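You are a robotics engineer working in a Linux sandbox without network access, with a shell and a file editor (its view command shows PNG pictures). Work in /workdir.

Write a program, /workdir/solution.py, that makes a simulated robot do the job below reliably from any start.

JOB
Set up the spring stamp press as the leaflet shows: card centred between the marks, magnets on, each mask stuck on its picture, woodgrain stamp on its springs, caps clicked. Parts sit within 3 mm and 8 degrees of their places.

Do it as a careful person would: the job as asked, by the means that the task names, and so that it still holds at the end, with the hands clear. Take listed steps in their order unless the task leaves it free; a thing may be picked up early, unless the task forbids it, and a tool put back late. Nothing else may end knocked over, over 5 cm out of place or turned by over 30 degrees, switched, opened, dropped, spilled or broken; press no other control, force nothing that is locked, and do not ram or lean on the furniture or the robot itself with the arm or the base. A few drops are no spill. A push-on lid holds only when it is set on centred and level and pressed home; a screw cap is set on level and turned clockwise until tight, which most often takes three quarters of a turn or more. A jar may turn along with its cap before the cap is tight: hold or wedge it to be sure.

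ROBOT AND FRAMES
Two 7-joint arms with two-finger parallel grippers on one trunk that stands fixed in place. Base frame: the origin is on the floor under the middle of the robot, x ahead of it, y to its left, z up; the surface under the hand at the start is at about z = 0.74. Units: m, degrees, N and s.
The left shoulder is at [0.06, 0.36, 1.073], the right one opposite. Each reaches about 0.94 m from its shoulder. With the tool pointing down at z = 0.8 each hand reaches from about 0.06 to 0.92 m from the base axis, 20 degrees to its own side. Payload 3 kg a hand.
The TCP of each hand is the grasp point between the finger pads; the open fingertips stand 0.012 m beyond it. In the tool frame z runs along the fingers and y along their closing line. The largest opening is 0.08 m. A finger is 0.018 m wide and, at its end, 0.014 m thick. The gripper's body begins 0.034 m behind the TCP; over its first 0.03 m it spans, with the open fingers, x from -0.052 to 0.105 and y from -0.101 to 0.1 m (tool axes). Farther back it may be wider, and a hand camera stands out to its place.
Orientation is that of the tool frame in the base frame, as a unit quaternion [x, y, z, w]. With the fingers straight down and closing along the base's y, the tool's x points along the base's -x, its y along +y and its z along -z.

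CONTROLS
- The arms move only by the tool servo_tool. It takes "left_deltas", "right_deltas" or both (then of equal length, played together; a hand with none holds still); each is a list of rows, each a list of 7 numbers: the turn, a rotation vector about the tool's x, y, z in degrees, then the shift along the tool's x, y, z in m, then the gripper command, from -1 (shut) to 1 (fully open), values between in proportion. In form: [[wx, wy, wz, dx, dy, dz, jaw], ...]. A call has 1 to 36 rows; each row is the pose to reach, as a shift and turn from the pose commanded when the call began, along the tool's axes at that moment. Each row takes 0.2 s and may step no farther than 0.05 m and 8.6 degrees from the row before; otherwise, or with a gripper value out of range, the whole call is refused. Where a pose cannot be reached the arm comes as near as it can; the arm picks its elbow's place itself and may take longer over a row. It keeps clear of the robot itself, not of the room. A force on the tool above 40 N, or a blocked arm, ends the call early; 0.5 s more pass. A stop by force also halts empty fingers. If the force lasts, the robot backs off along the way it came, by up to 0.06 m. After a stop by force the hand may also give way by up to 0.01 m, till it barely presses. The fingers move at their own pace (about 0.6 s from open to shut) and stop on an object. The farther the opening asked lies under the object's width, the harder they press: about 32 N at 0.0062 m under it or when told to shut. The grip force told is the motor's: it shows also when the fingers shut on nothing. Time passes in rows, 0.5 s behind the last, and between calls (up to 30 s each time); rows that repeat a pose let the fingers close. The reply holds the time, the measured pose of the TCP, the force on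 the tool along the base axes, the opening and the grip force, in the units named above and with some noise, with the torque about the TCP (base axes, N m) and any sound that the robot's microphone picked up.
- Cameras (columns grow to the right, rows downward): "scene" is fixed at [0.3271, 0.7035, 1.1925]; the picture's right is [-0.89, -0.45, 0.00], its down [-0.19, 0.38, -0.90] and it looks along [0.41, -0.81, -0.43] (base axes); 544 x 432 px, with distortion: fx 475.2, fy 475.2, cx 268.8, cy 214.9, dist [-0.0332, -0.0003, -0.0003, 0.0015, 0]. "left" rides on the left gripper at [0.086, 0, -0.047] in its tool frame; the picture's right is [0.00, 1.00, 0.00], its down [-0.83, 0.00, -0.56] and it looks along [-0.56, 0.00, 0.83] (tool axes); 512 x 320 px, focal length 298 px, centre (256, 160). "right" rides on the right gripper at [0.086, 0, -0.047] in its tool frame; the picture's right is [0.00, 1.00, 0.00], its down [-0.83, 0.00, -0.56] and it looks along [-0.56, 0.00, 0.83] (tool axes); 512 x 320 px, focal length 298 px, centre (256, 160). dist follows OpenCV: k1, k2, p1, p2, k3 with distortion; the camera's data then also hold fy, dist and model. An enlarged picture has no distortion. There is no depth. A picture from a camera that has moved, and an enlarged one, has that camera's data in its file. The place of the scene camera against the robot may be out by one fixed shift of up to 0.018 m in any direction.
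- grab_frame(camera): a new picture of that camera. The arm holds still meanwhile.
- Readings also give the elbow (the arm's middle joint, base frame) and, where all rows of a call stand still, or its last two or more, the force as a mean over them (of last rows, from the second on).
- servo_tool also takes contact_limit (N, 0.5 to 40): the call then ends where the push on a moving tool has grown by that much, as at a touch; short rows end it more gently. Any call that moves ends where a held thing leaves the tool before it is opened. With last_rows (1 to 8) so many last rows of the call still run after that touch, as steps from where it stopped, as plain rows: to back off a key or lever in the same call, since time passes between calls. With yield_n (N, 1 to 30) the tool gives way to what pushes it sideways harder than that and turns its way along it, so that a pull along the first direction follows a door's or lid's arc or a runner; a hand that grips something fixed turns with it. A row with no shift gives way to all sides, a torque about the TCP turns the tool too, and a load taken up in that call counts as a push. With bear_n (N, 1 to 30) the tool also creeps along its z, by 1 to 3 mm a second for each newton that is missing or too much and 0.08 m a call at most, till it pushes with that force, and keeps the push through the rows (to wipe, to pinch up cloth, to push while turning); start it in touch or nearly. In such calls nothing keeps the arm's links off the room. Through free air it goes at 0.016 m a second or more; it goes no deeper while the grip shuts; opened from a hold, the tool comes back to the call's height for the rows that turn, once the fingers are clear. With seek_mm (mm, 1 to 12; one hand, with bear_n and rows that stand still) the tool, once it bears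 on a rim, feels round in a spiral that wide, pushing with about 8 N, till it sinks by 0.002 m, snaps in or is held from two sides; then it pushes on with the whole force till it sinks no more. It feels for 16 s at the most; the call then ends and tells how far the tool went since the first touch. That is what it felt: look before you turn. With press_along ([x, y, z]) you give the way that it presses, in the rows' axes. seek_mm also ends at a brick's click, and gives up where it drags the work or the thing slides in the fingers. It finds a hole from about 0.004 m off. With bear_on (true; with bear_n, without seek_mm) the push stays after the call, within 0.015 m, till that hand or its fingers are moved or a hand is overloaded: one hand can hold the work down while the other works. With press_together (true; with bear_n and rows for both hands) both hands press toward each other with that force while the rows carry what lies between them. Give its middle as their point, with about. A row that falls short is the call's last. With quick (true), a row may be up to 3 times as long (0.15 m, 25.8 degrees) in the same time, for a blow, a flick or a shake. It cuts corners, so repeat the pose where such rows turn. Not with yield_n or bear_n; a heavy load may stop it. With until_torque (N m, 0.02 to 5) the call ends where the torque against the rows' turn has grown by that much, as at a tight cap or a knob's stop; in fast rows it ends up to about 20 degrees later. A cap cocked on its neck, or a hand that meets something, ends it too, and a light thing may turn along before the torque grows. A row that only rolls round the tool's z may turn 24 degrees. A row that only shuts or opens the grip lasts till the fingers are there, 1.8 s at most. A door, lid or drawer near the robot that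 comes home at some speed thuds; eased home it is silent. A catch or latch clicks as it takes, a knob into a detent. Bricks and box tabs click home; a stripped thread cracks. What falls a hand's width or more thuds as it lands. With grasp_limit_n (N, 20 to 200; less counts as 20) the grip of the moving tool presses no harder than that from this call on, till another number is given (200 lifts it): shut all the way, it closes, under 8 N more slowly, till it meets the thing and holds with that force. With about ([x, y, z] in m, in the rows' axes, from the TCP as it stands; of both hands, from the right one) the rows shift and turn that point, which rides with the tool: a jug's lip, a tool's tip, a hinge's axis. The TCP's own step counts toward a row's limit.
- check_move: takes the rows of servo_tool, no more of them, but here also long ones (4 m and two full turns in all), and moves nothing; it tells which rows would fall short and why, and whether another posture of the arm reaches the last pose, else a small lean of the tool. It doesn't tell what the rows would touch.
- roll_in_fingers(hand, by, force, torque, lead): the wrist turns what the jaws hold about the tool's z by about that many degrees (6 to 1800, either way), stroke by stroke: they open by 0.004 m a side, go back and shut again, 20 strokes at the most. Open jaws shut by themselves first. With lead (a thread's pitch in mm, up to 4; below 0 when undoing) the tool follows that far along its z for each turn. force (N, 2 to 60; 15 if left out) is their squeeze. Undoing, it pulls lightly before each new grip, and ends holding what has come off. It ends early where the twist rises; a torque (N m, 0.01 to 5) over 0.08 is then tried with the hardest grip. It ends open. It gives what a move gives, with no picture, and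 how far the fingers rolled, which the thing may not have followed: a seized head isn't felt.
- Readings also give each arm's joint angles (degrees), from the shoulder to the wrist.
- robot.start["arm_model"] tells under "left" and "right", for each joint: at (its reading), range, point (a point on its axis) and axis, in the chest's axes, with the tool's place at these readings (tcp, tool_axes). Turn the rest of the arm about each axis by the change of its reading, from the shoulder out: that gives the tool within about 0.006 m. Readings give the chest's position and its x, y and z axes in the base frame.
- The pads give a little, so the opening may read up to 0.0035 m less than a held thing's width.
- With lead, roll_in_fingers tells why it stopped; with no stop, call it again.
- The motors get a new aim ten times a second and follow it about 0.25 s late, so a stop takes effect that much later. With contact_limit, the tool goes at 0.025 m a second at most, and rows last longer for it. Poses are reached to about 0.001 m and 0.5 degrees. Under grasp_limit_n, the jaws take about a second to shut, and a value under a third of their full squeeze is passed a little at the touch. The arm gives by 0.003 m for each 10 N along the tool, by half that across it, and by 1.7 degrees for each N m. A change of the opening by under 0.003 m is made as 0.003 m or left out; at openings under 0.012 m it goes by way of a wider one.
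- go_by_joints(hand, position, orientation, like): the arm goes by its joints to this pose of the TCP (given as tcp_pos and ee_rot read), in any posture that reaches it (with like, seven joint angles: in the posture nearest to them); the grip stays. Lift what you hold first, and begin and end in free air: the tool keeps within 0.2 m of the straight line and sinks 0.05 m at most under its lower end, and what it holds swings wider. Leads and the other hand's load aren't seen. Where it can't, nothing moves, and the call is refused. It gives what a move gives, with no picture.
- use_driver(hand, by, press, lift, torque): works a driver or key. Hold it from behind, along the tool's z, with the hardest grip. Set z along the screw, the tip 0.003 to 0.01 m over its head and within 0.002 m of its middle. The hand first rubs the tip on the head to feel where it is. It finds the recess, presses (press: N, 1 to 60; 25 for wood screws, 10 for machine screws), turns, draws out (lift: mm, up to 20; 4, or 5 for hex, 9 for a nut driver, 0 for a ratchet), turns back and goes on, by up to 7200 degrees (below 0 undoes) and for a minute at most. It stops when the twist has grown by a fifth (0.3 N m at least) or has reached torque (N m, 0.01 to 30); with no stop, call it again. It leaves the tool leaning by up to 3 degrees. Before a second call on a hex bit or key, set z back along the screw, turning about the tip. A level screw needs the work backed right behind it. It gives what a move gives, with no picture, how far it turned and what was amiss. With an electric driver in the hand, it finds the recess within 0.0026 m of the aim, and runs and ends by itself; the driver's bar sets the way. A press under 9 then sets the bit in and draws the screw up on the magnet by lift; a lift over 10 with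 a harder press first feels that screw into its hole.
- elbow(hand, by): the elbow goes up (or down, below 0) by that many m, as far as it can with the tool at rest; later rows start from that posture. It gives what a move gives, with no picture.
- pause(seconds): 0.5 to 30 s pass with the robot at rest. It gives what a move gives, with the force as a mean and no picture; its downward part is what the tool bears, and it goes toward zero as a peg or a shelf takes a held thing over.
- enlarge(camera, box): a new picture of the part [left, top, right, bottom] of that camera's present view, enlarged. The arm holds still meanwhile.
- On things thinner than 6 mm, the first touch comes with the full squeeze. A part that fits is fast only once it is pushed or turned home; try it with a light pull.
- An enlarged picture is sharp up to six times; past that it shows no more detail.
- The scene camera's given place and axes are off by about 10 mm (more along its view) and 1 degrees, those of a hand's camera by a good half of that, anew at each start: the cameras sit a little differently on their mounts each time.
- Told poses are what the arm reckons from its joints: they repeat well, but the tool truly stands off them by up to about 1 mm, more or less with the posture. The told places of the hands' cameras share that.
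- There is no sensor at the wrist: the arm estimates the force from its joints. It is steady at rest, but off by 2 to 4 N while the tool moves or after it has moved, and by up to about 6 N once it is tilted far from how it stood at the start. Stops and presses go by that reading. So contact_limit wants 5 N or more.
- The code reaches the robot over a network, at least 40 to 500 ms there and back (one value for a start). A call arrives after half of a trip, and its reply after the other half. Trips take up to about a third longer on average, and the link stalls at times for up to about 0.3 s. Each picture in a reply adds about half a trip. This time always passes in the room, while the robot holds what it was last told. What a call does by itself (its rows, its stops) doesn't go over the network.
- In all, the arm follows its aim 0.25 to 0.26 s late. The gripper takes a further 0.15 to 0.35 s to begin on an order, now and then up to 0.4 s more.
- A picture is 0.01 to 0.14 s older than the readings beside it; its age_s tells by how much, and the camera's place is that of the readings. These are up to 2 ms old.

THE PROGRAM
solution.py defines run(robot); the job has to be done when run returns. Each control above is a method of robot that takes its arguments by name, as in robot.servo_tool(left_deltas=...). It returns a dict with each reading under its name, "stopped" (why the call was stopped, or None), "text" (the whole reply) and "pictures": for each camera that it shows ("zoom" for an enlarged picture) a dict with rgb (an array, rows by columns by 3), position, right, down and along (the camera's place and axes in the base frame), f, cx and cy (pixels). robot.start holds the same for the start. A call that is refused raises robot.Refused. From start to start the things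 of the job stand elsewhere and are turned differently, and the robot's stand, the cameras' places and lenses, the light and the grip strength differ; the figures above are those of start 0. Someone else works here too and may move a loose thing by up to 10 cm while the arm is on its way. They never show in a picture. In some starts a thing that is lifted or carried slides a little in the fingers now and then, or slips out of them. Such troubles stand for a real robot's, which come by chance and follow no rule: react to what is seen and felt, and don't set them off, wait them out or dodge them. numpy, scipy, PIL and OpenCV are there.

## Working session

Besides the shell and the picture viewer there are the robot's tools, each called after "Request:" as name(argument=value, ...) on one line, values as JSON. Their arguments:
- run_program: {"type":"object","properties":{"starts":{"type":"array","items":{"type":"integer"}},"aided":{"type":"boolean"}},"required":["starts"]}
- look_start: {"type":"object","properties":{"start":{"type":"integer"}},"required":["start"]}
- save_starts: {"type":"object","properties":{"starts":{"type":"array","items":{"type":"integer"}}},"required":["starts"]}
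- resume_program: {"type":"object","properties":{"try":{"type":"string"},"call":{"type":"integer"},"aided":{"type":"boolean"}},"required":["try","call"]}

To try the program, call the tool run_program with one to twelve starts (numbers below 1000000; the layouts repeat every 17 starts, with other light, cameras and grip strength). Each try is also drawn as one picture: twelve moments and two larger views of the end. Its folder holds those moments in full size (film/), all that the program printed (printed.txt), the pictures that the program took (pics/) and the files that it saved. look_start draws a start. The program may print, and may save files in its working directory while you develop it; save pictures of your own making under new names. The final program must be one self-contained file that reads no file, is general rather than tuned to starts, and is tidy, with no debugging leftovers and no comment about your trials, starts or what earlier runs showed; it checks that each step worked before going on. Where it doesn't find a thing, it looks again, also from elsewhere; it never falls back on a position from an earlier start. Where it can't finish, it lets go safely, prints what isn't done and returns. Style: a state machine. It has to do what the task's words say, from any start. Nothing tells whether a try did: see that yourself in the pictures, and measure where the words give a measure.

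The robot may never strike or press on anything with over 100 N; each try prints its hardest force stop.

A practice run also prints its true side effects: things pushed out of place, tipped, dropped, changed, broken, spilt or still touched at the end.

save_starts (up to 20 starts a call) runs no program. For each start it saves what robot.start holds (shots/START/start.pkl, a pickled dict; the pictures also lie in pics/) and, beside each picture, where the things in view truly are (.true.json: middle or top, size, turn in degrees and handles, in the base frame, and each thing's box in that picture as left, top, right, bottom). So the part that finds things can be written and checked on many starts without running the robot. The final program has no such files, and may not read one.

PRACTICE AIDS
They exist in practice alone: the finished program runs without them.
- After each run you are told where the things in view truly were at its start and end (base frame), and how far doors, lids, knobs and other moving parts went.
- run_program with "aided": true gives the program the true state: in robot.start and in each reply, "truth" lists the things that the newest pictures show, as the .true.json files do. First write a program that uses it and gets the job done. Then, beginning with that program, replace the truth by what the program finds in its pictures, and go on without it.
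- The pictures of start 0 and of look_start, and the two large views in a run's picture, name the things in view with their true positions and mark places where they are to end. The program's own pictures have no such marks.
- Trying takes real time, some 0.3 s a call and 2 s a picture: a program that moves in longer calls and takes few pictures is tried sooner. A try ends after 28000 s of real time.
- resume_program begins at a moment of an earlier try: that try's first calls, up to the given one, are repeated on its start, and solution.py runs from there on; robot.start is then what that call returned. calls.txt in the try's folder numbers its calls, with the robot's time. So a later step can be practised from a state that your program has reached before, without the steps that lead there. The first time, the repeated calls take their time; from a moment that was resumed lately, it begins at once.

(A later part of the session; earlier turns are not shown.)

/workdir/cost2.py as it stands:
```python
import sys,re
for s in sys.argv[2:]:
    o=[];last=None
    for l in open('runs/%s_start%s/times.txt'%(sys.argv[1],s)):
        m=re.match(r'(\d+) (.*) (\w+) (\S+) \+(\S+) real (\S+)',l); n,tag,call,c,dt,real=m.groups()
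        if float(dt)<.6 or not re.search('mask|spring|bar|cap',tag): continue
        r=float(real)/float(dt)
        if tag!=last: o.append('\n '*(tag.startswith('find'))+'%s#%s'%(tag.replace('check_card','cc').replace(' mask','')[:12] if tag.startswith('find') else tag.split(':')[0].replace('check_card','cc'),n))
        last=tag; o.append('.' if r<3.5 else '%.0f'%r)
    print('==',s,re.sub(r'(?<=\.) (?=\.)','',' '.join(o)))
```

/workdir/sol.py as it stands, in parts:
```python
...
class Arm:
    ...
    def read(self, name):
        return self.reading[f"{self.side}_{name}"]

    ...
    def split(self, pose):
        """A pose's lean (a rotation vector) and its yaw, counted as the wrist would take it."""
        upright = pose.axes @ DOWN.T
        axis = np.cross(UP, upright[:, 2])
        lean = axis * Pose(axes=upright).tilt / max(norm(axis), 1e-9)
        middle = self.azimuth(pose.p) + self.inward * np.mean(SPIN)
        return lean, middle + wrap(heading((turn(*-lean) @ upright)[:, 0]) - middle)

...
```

```bash
cd /workdir
python3 - <<'E'
import glob,re
import numpy as np
for f in sorted(glob.glob('runs/04[78]_*/log.txt')):
    L=open(f).read().split('\n'); name='card'; o=[]; prev=None; fs=None
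    for i,l in enumerate(L):
        m=re.search(r'find:(.*?) \(',l)
        if m: name=m[1]; fs=None
        m=re.search(r'feel short (\S+)',l)
        if m and fs is None: fs=m[1]
        m=re.search(r'check .*card \((\S+) (\S+) \S+ \| (\S+) .*press \((\S+) (\S+) (\S+)',l)
        if m:
            c=np.array([float(m[1]),float(m[2])])
            if 'mask' in name: o.append('%s:%+.1f,%+.1f f%s'%(name[:2],*(c-prev),fs)); P=m.groups()[3:]
            prev=c
    if o: print(f[5:16],*P,'|',*o)
E
cat runs/04[78]_*/times.txt | grep -E "mask|spring|bar|cap" | awk '{print $(NF-2),$2,$3,$(NF-4)}' | tr -d + | sort -rn | head -8;  grep -h -A4 "find:stamp" runs/04[4-8]_*/log.txt | grep -E "held|feel" | awk '/held/{printf "%s %s %s %s %s %s %s %s %s %s %s", $4,$5,$6,$8,$9,$10,$11,$12,$13,$14,""} /feel/{print " short",$5}'
```

```text
047_start11 686.2 -54.7 755.6 | ma:+0.2,-0.1 f3.4 be:+0.0,+0.0 f3.5 bi:-0.3,-0.3 f3.6 sm:+0.1,+0.1 f3.0 la:-0.1,+0.0 f3.8
047_start13 717.1 19.9 755.3 | ma:+0.1,+0.1 f2.4
047_start14 636.0 -22.0 756.2 | ma:-0.6,+0.0 f3.1 ma:+0.3,-0.9 f3.1 be:+0.3,+0.2 f3.8 bi:+0.1,-0.2 f4.6 sm:-0.3,-0.1 f2.2 la:+0.1,-0.6 f3.7
047_start16 657.8 42.3 756.1 | ma:+0.1,-0.1 f3.1 be:-0.1,+0.2 f3.2 bi:+0.0,-0.1 f3.7 sm:+0.4,+0.3 f3.9 la:-0.1,+0.2 f3.4
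047_start22 665.7 47.9 755.3 | ma:-0.3,+0.1 f2.8 be:+0.0,+0.1 f2.8 bi:-0.3,-0.4 f0.5 sm:-0.2,-0.6 f4.1 la:-0.3,-0.4 f1.7
047_start26 677.8 -115.1 755.5 | ma:+0.3,+0.2 f3.9 be:+0.6,+0.4 f3.5 bi:+0.2,+0.2 f1.4 sm:-1.4,-0.1 f3.4
047_start28 686.2 -53.7 756.2 | ma:-0.1,-0.2 f4.2 be:+0.0,+0.0 f3.3 bi:+0.2,-0.1 f3.0 sm:+0.1,+0.3 f3.9 la:+0.1,+0.2 f3.5
047_start33 660.4 43.9 755.7 | ma:+0.2,-0.1 f2.9 be:-0.3,-0.1 f3.7 bi:-0.3,-0.6 f2.8 sm:+0.0,+0.2 f3.1 la:-0.1,-0.1 f2.4
047_start5/ 666.4 46.2 755.7 | ma:+0.4,+0.0 f3.5 be:+0.9,+0.2 f3.9 bi:+0.8,+0.3 f1.9 sm:-2.0,-0.4 f4.2
048_start1/ 606.4 -7.7 755.9 | ma:-0.3,+0.1 f2.6 be:+0.2,+0.1 f3.9 bi:+0.1,-0.1 f3.1 sm:+0.1,+0.0 f3.3 la:-0.2,+0.0 f3.9
048_start12 660.5 13.4 755.9 | ma:-0.1,-0.8 f3.1 be:+0.4,-0.8 f3.9 bi:+0.0,-0.4 f1.9 sm:+0.0,+0.0 f3.7
048_start13 717.2 18.2 755.3 | ma:+0.1,-0.2 f2.2
048_start15 660.9 35.3 756.0 | ma:+0.0,-0.2 f6.6 be:+0.3,+0.2 f3.2 bi:+0.2,+0.3 f1.0 sm:+0.1,+0.1 f2.8 la:+0.1,-0.1 f1.7
048_start3/ 660.3 22.2 755.3 | ma:-0.1,+0.1 f2.9 be:+0.7,+0.1 f3.3 bi:-0.1,-0.3 f3.0 sm:+0.1,-0.4 f3.1 la:+0.0,-0.1 f2.5
048_start4/ 611.4 -73.7 755.8 | ma:-0.4,-0.1 f3.0 be:-0.2,+0.0 f3.2 bi:+1.2,+0.0 f3.4
048_start6/ 565.1 -64.0 755.8 | ma:+0.6,-0.6 f3.2 be:-0.4,-0.4 f2.9
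048_start7/ 662.0 20.1 756.1 | ma:+0.1,+0.0 fNone ma:-0.2,+0.1 f3.3 sm:+0.0,+0.0 fNone sm:+0.0,+0.0 fNone sm:+0.0,+0.0 fNone sm:+0.0,+0.0 fNone sm:-0.1,+0.0 fNone
048_start8/ 714.7 25.6 755.7 | ma:-0.1,-0.2 f3.3 be:+0.0,+0.0 f3.5
048_start9/ 641.7 -148.5 755.9 | ma:+0.1,+0.0 f4.0 be:+0.0,+0.0 f3.1 bi:-0.1,-0.1 f2.1 sm:-0.1,-0.2 f3.8
7.7 pick:maple mask servo_tool
7.3 pick:far spring servo_tool
7.0 stand_up:near cap servo_tool
6.9 find:near spring servo_tool
6.8 stand_up:near cap servo_tool
6.6 pick:large acorn servo_tool
6.5 pick:near spring servo_tool
6.5 pick:far spring servo_tool
(1.0 -0.3 -0.4 0.1 t0.1) err(-0.8 -0.4 -0.6 y0.1 t0/0)  short 0.7
(0.4 0.5 0.1 0.2 t0.1) err(-0.1 -0.6 -1.3 y179.9 t0/0)  short 0.3
(-0.3 -0.3 -0.2 -0.0 t0.2) err(-0.0 0.7 -3.2 y-0.4 t0/0)  short 0.5
(-0.6 -0.9 -0.2 0.8 t0.3) err(-0.7 1.1 -1.0 y0.6 t0/0)  short 0.6
(0.3 0.1 0.2 0.0 t0.2) err(1.1 1.1 -1.8 y-179.7 t0/1)  short 0.9
(-1.8 1.7 -2.1 -0.3 t0.4) err(1.3 2.9 -2.4 y-0.1 t0/0)  short 15.9
(-0.7 0.1 -0.9 -0.3 t1.7) err(0.2 0.5 -2.2 y-1.2 t2/1)  short 0.5
(-0.3 -0.3 0.0 -0.0 t0.2) err(-1.0 -0.0 -0.7 y-0.3 t0/0)  short 1.0
(0.3 0.2 -0.7 -0.4 t0.1) err(0.9 -1.0 -1.0 y-0.3 t0/0)  short 0.6
(-0.3 -0.5 0.2 0.5 t0.1) err(-0.0 -0.1 -0.6 y0.5 t0/0)  short 0.9
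(-0.3 -0.2 -0.4 -0.2 t0.3) err(-0.5 1.1 0.9 y-0.2 t0/1)  short 0.6
(-0.9 -0.1 -0.7 0.7 t0.2) err(-0.9 -0.3 -1.5 y-179.6 t0/0)  short 0.3
(-0.2 -0.8 -0.1 -0.1 t0.2) err(0.1 -0.3 -1.5 y-0.3 t0/0)  short 0.8
(-0.1 -0.3 0.4 0.3 t0.1) err(-0.7 0.2 -0.9 y-179.1 t0/1)  short 0.8
(-1.2 1.0 -0.5 -0.8 t2.4) err(-0.4 0.5 -0.6 y-1.2 t3/0)  short 1.1
(0.5 -0.1 1.4 0.1 t0.3) err(0.3 0.4 -1.2 y-179.9 t0/1)  short 1.0
(0.0 -0.7 -1.2 -0.1 t0.2) err(0.2 0.2 -2.0 y-0.3 t0/0)  short 0.3
(-0.2 -0.4 -0.2 -0.0 t0.1) err(-0.5 -0.2 -1.2 y-0.0 t0/0)  short 0.8
(-1.5 1.9 -1.8 -0.5 t0.2) err(1.7 1.4 -3.7 y-0.3 t0/0)  short 16.1
(0.2 -0.7 0.5 0.8 t0.3) err(-0.6 1.1 -0.0 y1.2 t0/1)  short 18.1
(-1.3 0.4 0.8 -1.1 t1.5) err(0.8 1.0 0.0 y-1.1 t2/0)  short 14.7
(-0.6 -0.2 0.5 0.4 t0.2) err(-1.5 1.1 -1.4 y0.3 t1/0)  short 0.6
(0.9 -0.1 -0.2 0.4 t0.3) err(0.5 0.6 -2.0 y-179.7 t0/1)  short 0.7
(-1.3 1.5 -1.5 -0.4 t0.1) err(1.8 1.6 -3.3 y-0.8 t0/0)  short 1.3
```

```bash
cd /workdir; ls; wc -l src/*.py
```

```text
L
S
acc.py
build
cal6.pkl
card.npy
cost.py
cost2.py
d0.py
dev.py
e.py
e1.py
e2.py
e3.py
e4.py
ed.py
fake.py
lib0.py
m1.py
m2.py
m3.py
m4.py
m5.py
m6.py
masks.pkl
masks.txt
outl.pkl
p1.py
p2.py
p3.py
p4.py
p5.py
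pics
ratio.py
rt.py
runs
shots
sol.py
solution.py
src
start0
t1.py
t2.py
t20.py
t21.py
t22.py
t23.py
t24.py
t25.py
t26.py
t27.py
t28.py
t29.py
t3.py
t30.py
t31.py
t32.py
t33.py
t34.py
t35.py
t36.py
t37.py
t38.py
t39.py
t4.py
t40.py
t41.py
t42.py
t43.py
t44.py
t45.py
t46.py
t47.py
t48.py
t49.py
t5.py
t50.py
t51.py
t52.py
t53.py
t54.py
t55.py
t56.py
t57.py
t58.py
t59.py
t6.py
t60.py
t61.py
t62.py
t7.py
t8.py
t9.py
tile.py
tru.py
v
x
   23 src/10_head.py
  102 src/20_geometry.py
  284 src/30_seeing.py
  386 src/40_things.py
   60 src/50_calibration.py
   97 src/55_bench.py
  334 src/60_arm.py
  467 src/70_steps.py
  332 src/80_job.py
 2085 total
```

```bash
cd /workdir; cat src/70_steps.py
```

```text
# ---------------------------------------------------------------- the steps of the leaflet

class Grip:
    """A way to hold a thing: the tool's pose in the thing's frame, and the jaws' openings.

    `tips` is the height (mm) of the fingertips over the thing's origin, and `skews` are the
    turns of the thing that the closing jaws put right by themselves.
    """

    def __init__(self, tips, yaw, tilt, width=0, slack=0, skews=(0,)):
        axes, lean = hand_axes(yaw, tilt), np.radians(abs(tilt))
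        pads = tips + 6.5 * np.cos(lean) + 9 * np.sin(lean)
        self.pose = Pose(mm(0, 0, pads) - axes @ mm(0, 0, 6), axes)
        self.width, self.wide, self.loose = mm(width, width + slack, width + 7)
        self.cost, self.skews = (tilt / 25) ** 2, skews


class Step:
    """One part of the leaflet: a thing, its place on the press and how it gets there."""

    side = "right"
    squeeze = 20
    clearance = 22 * MM     # from the thing's place up to where it is first held over it
    leeway = 2.6            # how far (mm, degrees) the card may lie off before it is centred again
    TILTS = range(-35, 26, 5)

    def __init__(self, name, thing, place, grips=()):
        self.name, self.thing, self.place, self.grips = name, thing, level(place), grips
        self.found = self.view = self.grip = None
        self.source = None  # where it was taken from

    def target(self, bench):
        return bench.press * self.place

    def goal(self, bench):
        """Where the thing is set down next."""
        return self.target(bench)

    def reach_for(self, arm, pose, held, points, opening, skews=(0,)):
        """The best tool pose for having the thing in a pose, and what speaks against it."""
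        return arm.best([(pose * way * level((0, 0, 0), skew) * held, abs(skew) / 10)
                         for way in self.thing.symmetries for skew in skews], points, opening)

    def grip_between(self, arm, start, end):
        """The grip that best suits both poses of the thing, with the tool's pose at the first."""
        points, plans = arm.bench.obstacles(without=self.found.p), []
        for grip in self.grips:
            _, there = self.reach_for(arm, end, grip.pose, points, grip.loose)
            if there < RULED_OUT:
                tool, here = self.reach_for(arm, start, grip.pose, points, grip.wide, grip.skews)
                plans.append(((grip, tool), -grip.cost - here - there))
        return next(iter(ranked(plans, -RULED_OUT)), None)

    def plan(self, arm):
        return self.grip_between(arm, self.found, self.target(arm.bench))

    def look_again(self, arm):
        """Makes sure from close by that the thing is still there, and refines its pose."""
        view = arm.zoom(self.found(self.thing.middle), self.thing.span)
        sight = (self.found.p - self.view.pose.p) / norm(self.found.p - self.view.pose.p)
        poses = [self.thing.refine([self.view, view], self.found.shifted(sight * depth * MM))
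                 for depth in (0, -4, 4, -8, 8, -12, 12)]
        pose, _ = max(poses, key=lambda found: found[1] - ramp(
            arm.bench.sunk(self.thing, found[0]), 3 * MM, 12 * MM))
        if support(view, self.thing.model, pose, self.thing.blur) < self.thing.sure - 0.2:
            raise Trouble(f"the {self.name} is no longer where it was")
        return pose

    def pick(self, arm):
        plan = self.plan(arm)
        if plan is None:
            raise Trouble("no grip on it is within reach and clear of its surroundings")
        self.grip, tool = plan
        arm.jaw = self.grip.wide
        arm.travel(tool.shifted(UP * 45 * MM))
        found = self.look_again(arm)
        tool, self.found = found * self.found.inverse() * tool, found
        arm.go(tool.shifted(UP * 28 * MM), exact=True)
        if not arm.ease(tool):
            arm.note_bump()
            raise Trouble(f"the fingers met something on their way to the {self.name}")
        arm.take(self.thing, tool * self.grip.pose.inverse(), self.grip, self.squeeze)
        if not arm.bench.on_press(found.p):
            self.source = found
        arm.rise(30 * MM)

    def in_hand(self, arm, view):
        """The thing's pose in the tool frame, as a view shows it between the fingers."""
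        thing, held = arm.load

        def model(view, tool):
            return [(held(outline), *rest)
                    for outline, *rest in thing.held_model(view, tool * held)]

        fits = []
        for slid in (0, 3, 6):
            tool, _ = fit([view], model, arm.pose * Pose(mm(0, 0, slid)), "z", (3,), damping=0.2)
            tool, share = fit([view], model, tool, "xyzYZ", (3, 2, 1.5), 0.7,
                              np.array([3, 3, 0.3, 2, 0.7]))
            fits.append((tool, share - slid / 200))
        tool, share = max(fits, key=score)
        return arm.pose.inverse() * tool * held if share > 0.5 else held

    def carry(self, arm):
        """Brings the thing over its place; gives the tool's pose for seating it."""
        bench = arm.bench
        tool, _ = self.reach_for(arm, self.goal(bench), arm.load[1].inverse(), bench.obstacles(),
                                 self.grip.loose)
        if tool is None:
            raise Trouble(f"the hand cannot bring the {self.name} to its place")
        way = self.goal(bench).inverse() * tool * arm.load[1]
        arm.travel(tool.shifted(UP * self.clearance))
        view = arm.snap()
        if not arm.has_load():
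            raise Trouble(f"the {self.name} has shifted in the fingers or left them")
        if bench.on_press(self.goal(bench).p):
            bench.confirm_press(view)
        arm.load = self.thing, self.in_hand(arm, view)
        return self.goal(bench) * way * arm.load[1].inverse()

    def lower(self, arm, tool):
        """Lowers the thing until it bears on its place."""
        arm.go(tool.shifted(UP * self.clearance), exact=True)
        if arm.feel(tool.shifted(-UP * 4 * MM)) > 13 * MM:
            raise Trouble(f"the {self.name} met something above its place")

    def seat(self, arm, tool):
        self.lower(arm, tool)
        arm.let_go(self.grip.loose)

    def put_back(self, arm):
        """Sets the thing down where it came from."""
        bench = arm.bench
        tool, _ = self.reach_for(arm, self.source, arm.load[1].inverse(), bench.obstacles(),
                                 self.grip.loose)
        if tool is None:
            raise Trouble(f"the hand cannot bring the {self.name} back")
        arm.travel(tool.shifted(UP * 25 * MM), exact=True)
        arm.feel(tool.shifted(-UP * 4 * MM))
        arm.let_go(self.grip.loose)
        bench.expect(self.thing, self.source)

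    def inspect(self, arm):
        """The thing's pose in the frame of its place, or None where it is not seen there."""
        target = self.target(arm.bench)
        arm.visit(target(self.thing.middle), 0.2 + self.thing.span / 5)
        self.view = arm.zoom(target(self.thing.middle), self.thing.span)
        self.found, share = self.thing.verify(self.view, target)
        error = target.inverse() * self.found
        return error if share > self.thing.sure - 0.15 and norm(error.p) < 10 * MM else None

    def is_right(self, error, slack=1.0):
        return norm(error.p) < slack * 2 * MM and abs(error.yaw) < slack * 5


class MagnetStep(Step):
    leeway = 1.6

    def __init__(self, name, x, y):
        super().__init__(name, MAGNET, mm(x, y, 0), [Grip(8.5, 0, t, 13, 14) for t in self.TILTS])

    def target(self, bench):
        return bench.press * bench.card * self.place

    def lower(self, arm, tool):
        """Stops just short of the card: held any closer, the magnet would jerk the press."""
        arm.go(tool.shifted(UP * self.clearance), exact=True)
        if not arm.ease(tool.shifted(UP * 3.3 * MM)):
            raise Trouble(f"the {self.name} met something above its place")


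class MaskStep(Step):
    side = "left"

    def __init__(self, mask):
        ways = list(itertools.product((0, 180), self.TILTS))
        super().__init__(mask.name, mask, mask.place + mm(0, 0, 0.6),
                         [Grip(3.5, yaw + 90, tilt, 12, 12) for yaw, tilt in ways]
                         + [Grip(3.5, yaw, tilt, 1.6, 14, range(-30, 31, 10)) for yaw, tilt in ways])
        self.layover = self.seating = None

    def target(self, bench):
        return bench.press * bench.card * self.place

    def goal(self, bench):
        return self.layover or self.target(bench)

    def plan(self, arm):
        """Where no one grip serves both ends, the mask is first set down in a handier pose."""
        target, self.layover = self.target(arm.bench), None
        plan = super().plan(arm)
        spots = [self.found.p, *arm.bench.vacated[self.side]]
        for skew, spot in itertools.product((0, -40, 40), spots):
            layover = level(spot, target.yaw + skew)
            if not plan and self.grip_between(arm, layover, target):
                plan = self.grip_between(arm, self.found, layover)
                self.layover = layover
        return plan

    def seat(self, arm, tool):
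        """Sets the mask down and, on its picture, presses it on with about 10 N."""
        if self.layover:
            return super().seat(arm, tool)
        self.lower(arm, tool.shifted(-tool.axes @ arm.drift))
        arm.play([arm.pose.shifted(arm.downward() * z * MM) for z in (2, 4, 5, 5, 5, 5, 2, 0.5)])
        arm.let_go(self.grip.loose, 24 * MM)
        self.seating = tool
        return self.pat(arm)

    def inspect(self, arm):
        """Also learns from the mask just set down how to aim the next one."""
        error = super().inspect(arm)
        if error and self.seating and norm(error.p) < 4.5 * MM:
            arm.drift += 0.4 * error.p @ self.target(arm.bench).axes.T @ self.seating.axes
        self.seating = None
        return error

    def pat(self, arm):
        """Beds the freed mask down by light pats on its sheet, a fingertip to each side of its tab.

        On a small mask the fingers must keep close beside the tab.
        """
        target, small = self.target(arm.bench), self.thing.area < 500
        options = []
        for yaw, tilt in itertools.product(range(0, 360, 15), self.TILTS):
            tool, askew = target * Grip(0, yaw, tilt).pose, abs(np.sin(np.radians(yaw)))
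            turning = abs(arm.spin(tool) - arm.spin(arm.pose))
            options.append((tool, abs(tilt) / 5 + 4 * small * askew + turning / 90))
        tool, _ = arm.best(options, arm.bench.obstacles(), 17 * MM)
        if tool is None:
            return
        arm.jaw = (9 + 9 * abs(tool.axes[:, 1] @ target.axes[:, 0]) if small else 17) * MM
        arm.go(tool.shifted(UP * 24 * MM), exact=True)
        pats = 6 if small else 12
        for index in range(pats if arm.ease(tool.shifted(UP * 3 * MM)) else 0):
            depth, lean = (2, 1.4, 1.7, 1.3)[index % 4] * MM, (0, 1, -1)[index % 3]
            arm.play([(tool * Pose(axes=turn(x=lean))).shifted(arm.downward() * share * depth)
                      for share in (-1, 0, 1, 1, 1, 0.7, 0.4, 0, -1)])
        arm.rise(25 * MM)


class SpringStep(Step):
    clearance = POST_TIP + 12 * MM

    def __init__(self, name, y):
        super().__init__(name, SPRING, mm(0, y, -4), [Grip(13.5, 0, t, 14, 14) for t in self.TILTS])

    def lower(self, arm, tool):
        """The jaws centre the spring only across their pads, so it feels for the post along them."""
        for off in (0, 3.5, -3.5):
            aim = tool.shifted(np.cross(tool.axes[:, 1], UP) * off * MM)
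            arm.go(aim.shifted(UP * self.clearance), exact=True)
            short = arm.feel(aim, step=2.5 * MM)
            if short < POST_TIP - 8 * MM:
                if short > 2 * MM:
                    arm.feel(aim, limit=10)
                return
        raise Trouble(f"the {self.name} did not go over its post")


class BarStep(Step):
    squeeze = 200
    clearance = 31 * MM

    def __init__(self):
        super().__init__(BAR.name, BAR, mm(0, 0, 28.3),
                         [Grip(14.5, yaw, tilt, 30, 24) for yaw in range(0, 180, 15)
                          for tilt in range(-20, 21, 5)])

    def lower(self, arm, tool):
        arm.go(tool.shifted(UP * self.clearance), exact=True)
        short = arm.feel(tool)
        if short > 2 * MM:
            arm.play([arm.pose] * 12, bear_n=7, yield_n=3,
                     press_along=[float(v) for v in -arm.pose.axes[2]])
        if arm.pose.p[2] - tool.p[2] > 18 * MM:
            raise Trouble("the stamp bar did not go over the posts")

    def is_right(self, error):
        return norm(error.p) < 3 * MM and error.tilt < 3


class CapStep(Step):
    squeeze = 200

    def __init__(self, name, y):
        super().__init__(name, CAP, mm(0, y, 37), [Grip(4.5, 0, t, 18, 14) for t in self.TILTS])
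        self.clicked = False

    def lower(self, arm, tool):
        arm.go(tool.shifted(UP * self.clearance), exact=True)
        arm.heard.clear()
        short = arm.feel(tool.shifted(-UP * 10 * MM)) - 10 * MM
        if short > 8 * MM:
            raise Trouble(f"the {self.name} did not go over its post")
        for limit in (16, 28):
            if not arm.heard:
                arm.feel(tool.shifted(-UP * 20 * MM), limit=limit)
        self.clicked = bool(arm.heard)

    def is_right(self, error):
        return self.clicked and norm(error.p) < 3 * MM


class Righting(Step):
    """One move toward standing a fallen part up, on the bare table in front of the kit.

    It is first laid there with its top toward the robot. Taken with the hand leaning as far as it
    can one way, and set down with it leaning the other way, it then drops onto its foot.
    """

    TIPS = 2.5              # mm over the ground
    LEANS = 32, -47

    def __init__(self, step):
        super().__init__(step.name, step.thing, mm(0, 0, 0))
        self.found, self.view, self.putting = step.found, step.view, None

    def plan(self, arm):
        thing, bench = self.thing, arm.bench
        points, middle = bench.obstacles(without=self.found.p), self.found(thing.middle)
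        others = points[apart(points, middle) > 40 * MM]
        spot = max((bench.spot(-0.23, -y * arm.inward) for y in (0.04, 0.1, 0.16, 0.22)),
                   key=lambda spot: min(apart(others, spot).min(), 0.11))
        front, lying = level(spot, arm.azimuth(spot)), thing.is_lying(self.found)
        ground = level((*middle[:2], thing.ground(self.found)),
                       heading(-self.found.axes[:, 2]) if lying else front.yaw)
        waist = Pose(mm(-7 if thing is MAGNET else -2, 0, 0) * lying)
        if apart(middle, spot) < 70 * MM and abs(wrap(ground.yaw - front.yaw)) < 40:
            grip, end = (Grip(self.TIPS, 0, lean, 2 * thing.radius, 16) for lean in self.LEANS)
            plans = [((grip, waist * grip.pose, 0, front * end.pose), 0)]
        else:
            plans = []
            for yaw, tilt, skew, side in itertools.product(range(0, 360, 90), range(-30, 31, 15),
                                                           (0, -15, 15), (0, -5, 5)):
                endwise = lying and yaw % 180
                grip = Grip(self.TIPS, yaw, tilt, thing.height if endwise else 2 * thing.radius, 14)
                held = (Pose(mm(0, side, 0)) if endwise else waist) * grip.pose
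                cost = sum(arm.risk(way * held, points, grip.wide, (0, 25))
                           for way in (ground * level((0, 0, 0), skew), front))
                cost += grip.cost + (not endwise) + abs(skew) / 10 + abs(side) / 4
                plans.append(((grip, held, skew, front * held), -cost))
        for grip, held, skew, self.putting in ranked(plans, -RULED_OUT):
            grip.pose = self.found.inverse() * ground * held
            return grip, ground * level((0, 0, 0), skew) * held
        return None

    def carry(self, arm):
        arm.travel(self.putting.shifted(UP * 45 * MM))
        return self.putting

    def seat(self, arm, tool):
        arm.go(tool.shifted(UP * 16 * MM))
        arm.feel(tool.shifted(-UP * 6 * MM), limit=5, step=MM)
        arm.bench.expect(self.thing, arm.pose * arm.load[1])
        arm.let_go(self.grip.wide)


class CardStep(Step):
    """The card is raised where it juts out from its rest, and laid down over its far edge.

    Until the jaws shut on it, and after they open, it lies on the heel of the lower pad.
    """

    side = "left"
    squeeze = 200
    leeway = 0.8
    HEEL = -4.5 * MM            # along the tool
    HEEL_HEIGHT = 22.3 * MM     # over the table, with the fingertip just clear of it
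    REST_HEIGHT = 24 * MM
    ON_REST = 47, 111           # the y of the line that the card turns about, and how far off
    ON_PLATEN = 62, 142         # the heel is then; the shutting jaws squeeze the card out a little

    def __init__(self):
        super().__init__(CARD.name, CARD, mm(0, 0, 1))

    def propping(self, frame, hinge, slope, pitch, opening):
        """The tool pose in which the heel bears a sloping card, to one side of the near post.

        The card rises at `slope` toward the robot, and the fingers point `pitch` below the level.
        """
        heel = mm(34, hinge[0], 0) - turn(x=-slope) @ mm(0, hinge[1], 0)
        axes = turn(x=90 - pitch) @ DOWN
        return frame * Pose(heel - axes @ (0, -opening / 2, self.HEEL), axes)

    def hinged(self, frame, hinge, rows, first, last):
        """Tool poses and jaw openings for going from one (slope, pitch, opening) to another."""
        stages = np.linspace(first, last, rows + 1)[1:]
        return [self.propping(frame, hinge, *stage) for stage in stages], list(stages[:, 2])

    def under(self, bench, back):
        """The tool pose with the lower finger on the table, `back` short of its place."""
        frame = level((*self.found.p[:2], bench.table + self.HEEL_HEIGHT), self.found.yaw)
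        return self.propping(frame * Pose((0, -back, 0)), self.ON_REST, 0, 46, OPEN)

    def pick(self, arm):
        bench, arm.jaw = arm.bench, OPEN
        if bench.on_press(self.found.p) or self.found.p[2] < bench.table + 15 * MM:
            raise Trouble("the card lies flat, with no room for a finger below it")
        arm.travel(self.under(bench, 30 * MM).shifted(UP * 50 * MM))
        self.found = self.look_again(arm)
        arm.go(self.under(bench, 30 * MM).shifted(UP * 5 * MM), exact=True)
        if arm.feel(self.under(bench, 20 * MM), self.under(bench, -2 * MM), limit=14) > 3 * MM:
            raise Trouble("the fingers met something on their way to the card")
        rest = level((*self.found.p[:2], bench.table + self.REST_HEIGHT), self.found.yaw), self.ON_REST
        arm.play(*self.hinged(*rest, 21, (0, 46, OPEN), (17, 45, 14 * MM)))
        arm.play([self.propping(*rest, 17, 45, 10 * MM)] * 2, [0, 0], grasp_limit_n=self.squeeze)
        arm.load, arm.width = (CARD, self.propping(Pose(), self.ON_PLATEN, 0, 0, 0).inverse()), MM
        arm.go(*self.hinged(*rest, 7, (17, 45, 9 * MM), (30, 30, 0))[0])
        arm.rise(40 * MM)
        bench.forget(self.found.p)

    def footing(self, bench):
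        return self.propping(bench.press, self.ON_PLATEN, 35, 35, 0).shifted(UP * MM)

    def carry(self, arm):
        arm.travel(self.footing(arm.bench).shifted(UP * 50 * MM))
        arm.bench.confirm_press(arm.snap())
        return self.footing(arm.bench)

    def seat(self, arm, tool):
        platen = arm.bench.press, self.ON_PLATEN
        arm.go(tool.shifted(UP * 10 * MM), tool, exact=True)
        arm.load = None
        arm.play([self.propping(*platen, 35, 35, 12 * MM)] * 3, [12 * MM] * 3)
        arm.play(*self.hinged(*platen, 22, (35, 35, 12 * MM), (9.8, 43, OPEN)))
        arm.go(arm.pose.shifted(arm.bench.press.axes @ mm(0, -20, 0)))
        arm.rise(90 * MM)

    def inspect(self, arm):
        return arm.bench.card and self.place.inverse() * arm.bench.card

    def is_right(self, error):
        return norm(error.p) < 2.5 * MM and abs(error.yaw) < 3

    def centre(self, arm):
        """Slides the card to the middle under the tips of the spread fingers.

        It goes by a detour, since the card only turns with the fingers while it slides, and
        stops a little short, since the card follows them as they lift.
        """
        press, error, opening = arm.bench.press, self.inspect(arm), 66 * MM
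        options = [(press * error * level(mm(0, y, 1)) * Grip(0, yaw, tilt).pose,
                    (tilt / 5) ** 2 + (y / 15) ** 2 + abs(abs(yaw) - 90) / 30)
                   for y in (0, -15, 15, -30) for yaw in range(-180, 180, 15) for tilt in (0, 5, 10)]
        tool, _ = arm.best(options, arm.bench.obstacles(), opening)
        if tool is None:
            raise Trouble("the hand cannot reach the card on the press")
        arm.jaw = opening
        arm.travel(tool.shifted(UP * 45 * MM))
        arm.bench.confirm_press(arm.snap())
        arm.go(tool.shifted(UP * 6 * MM), exact=True)
        arm.feel(tool.shifted(-UP * 6 * MM))
        arm.play([arm.pose.shifted(-UP * 5 * MM)] * 3)
        start = arm.pose
        goal = press * Pose(mm(0.5, 0, 0)) * error.inverse() * press.inverse() * start
        aside = Pose(goal.p + press.axes @ mm(8, 0, 0), turn(z=-error.yaw / 2) @ start.axes)
        arm.play(arm.way(start, aside, goal, goal, step=2 * MM))
        arm.play([goal] * 2)
        arm.play([arm.pose.shifted(UP * height * MM) for height in (3, 6, 12, 25, 45)])


def leaflet():
    """The steps in the leaflet's order."""
    return [CardStep(), MagnetStep("far magnet", -42, 55), MagnetStep("near magnet", 42, -55),
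            *map(MaskStep, MASKS), SpringStep("far spring", 100), SpringStep("near spring", -100),
            BarStep(), CapStep("far cap", 100), CapStep("near cap", -100)]
```

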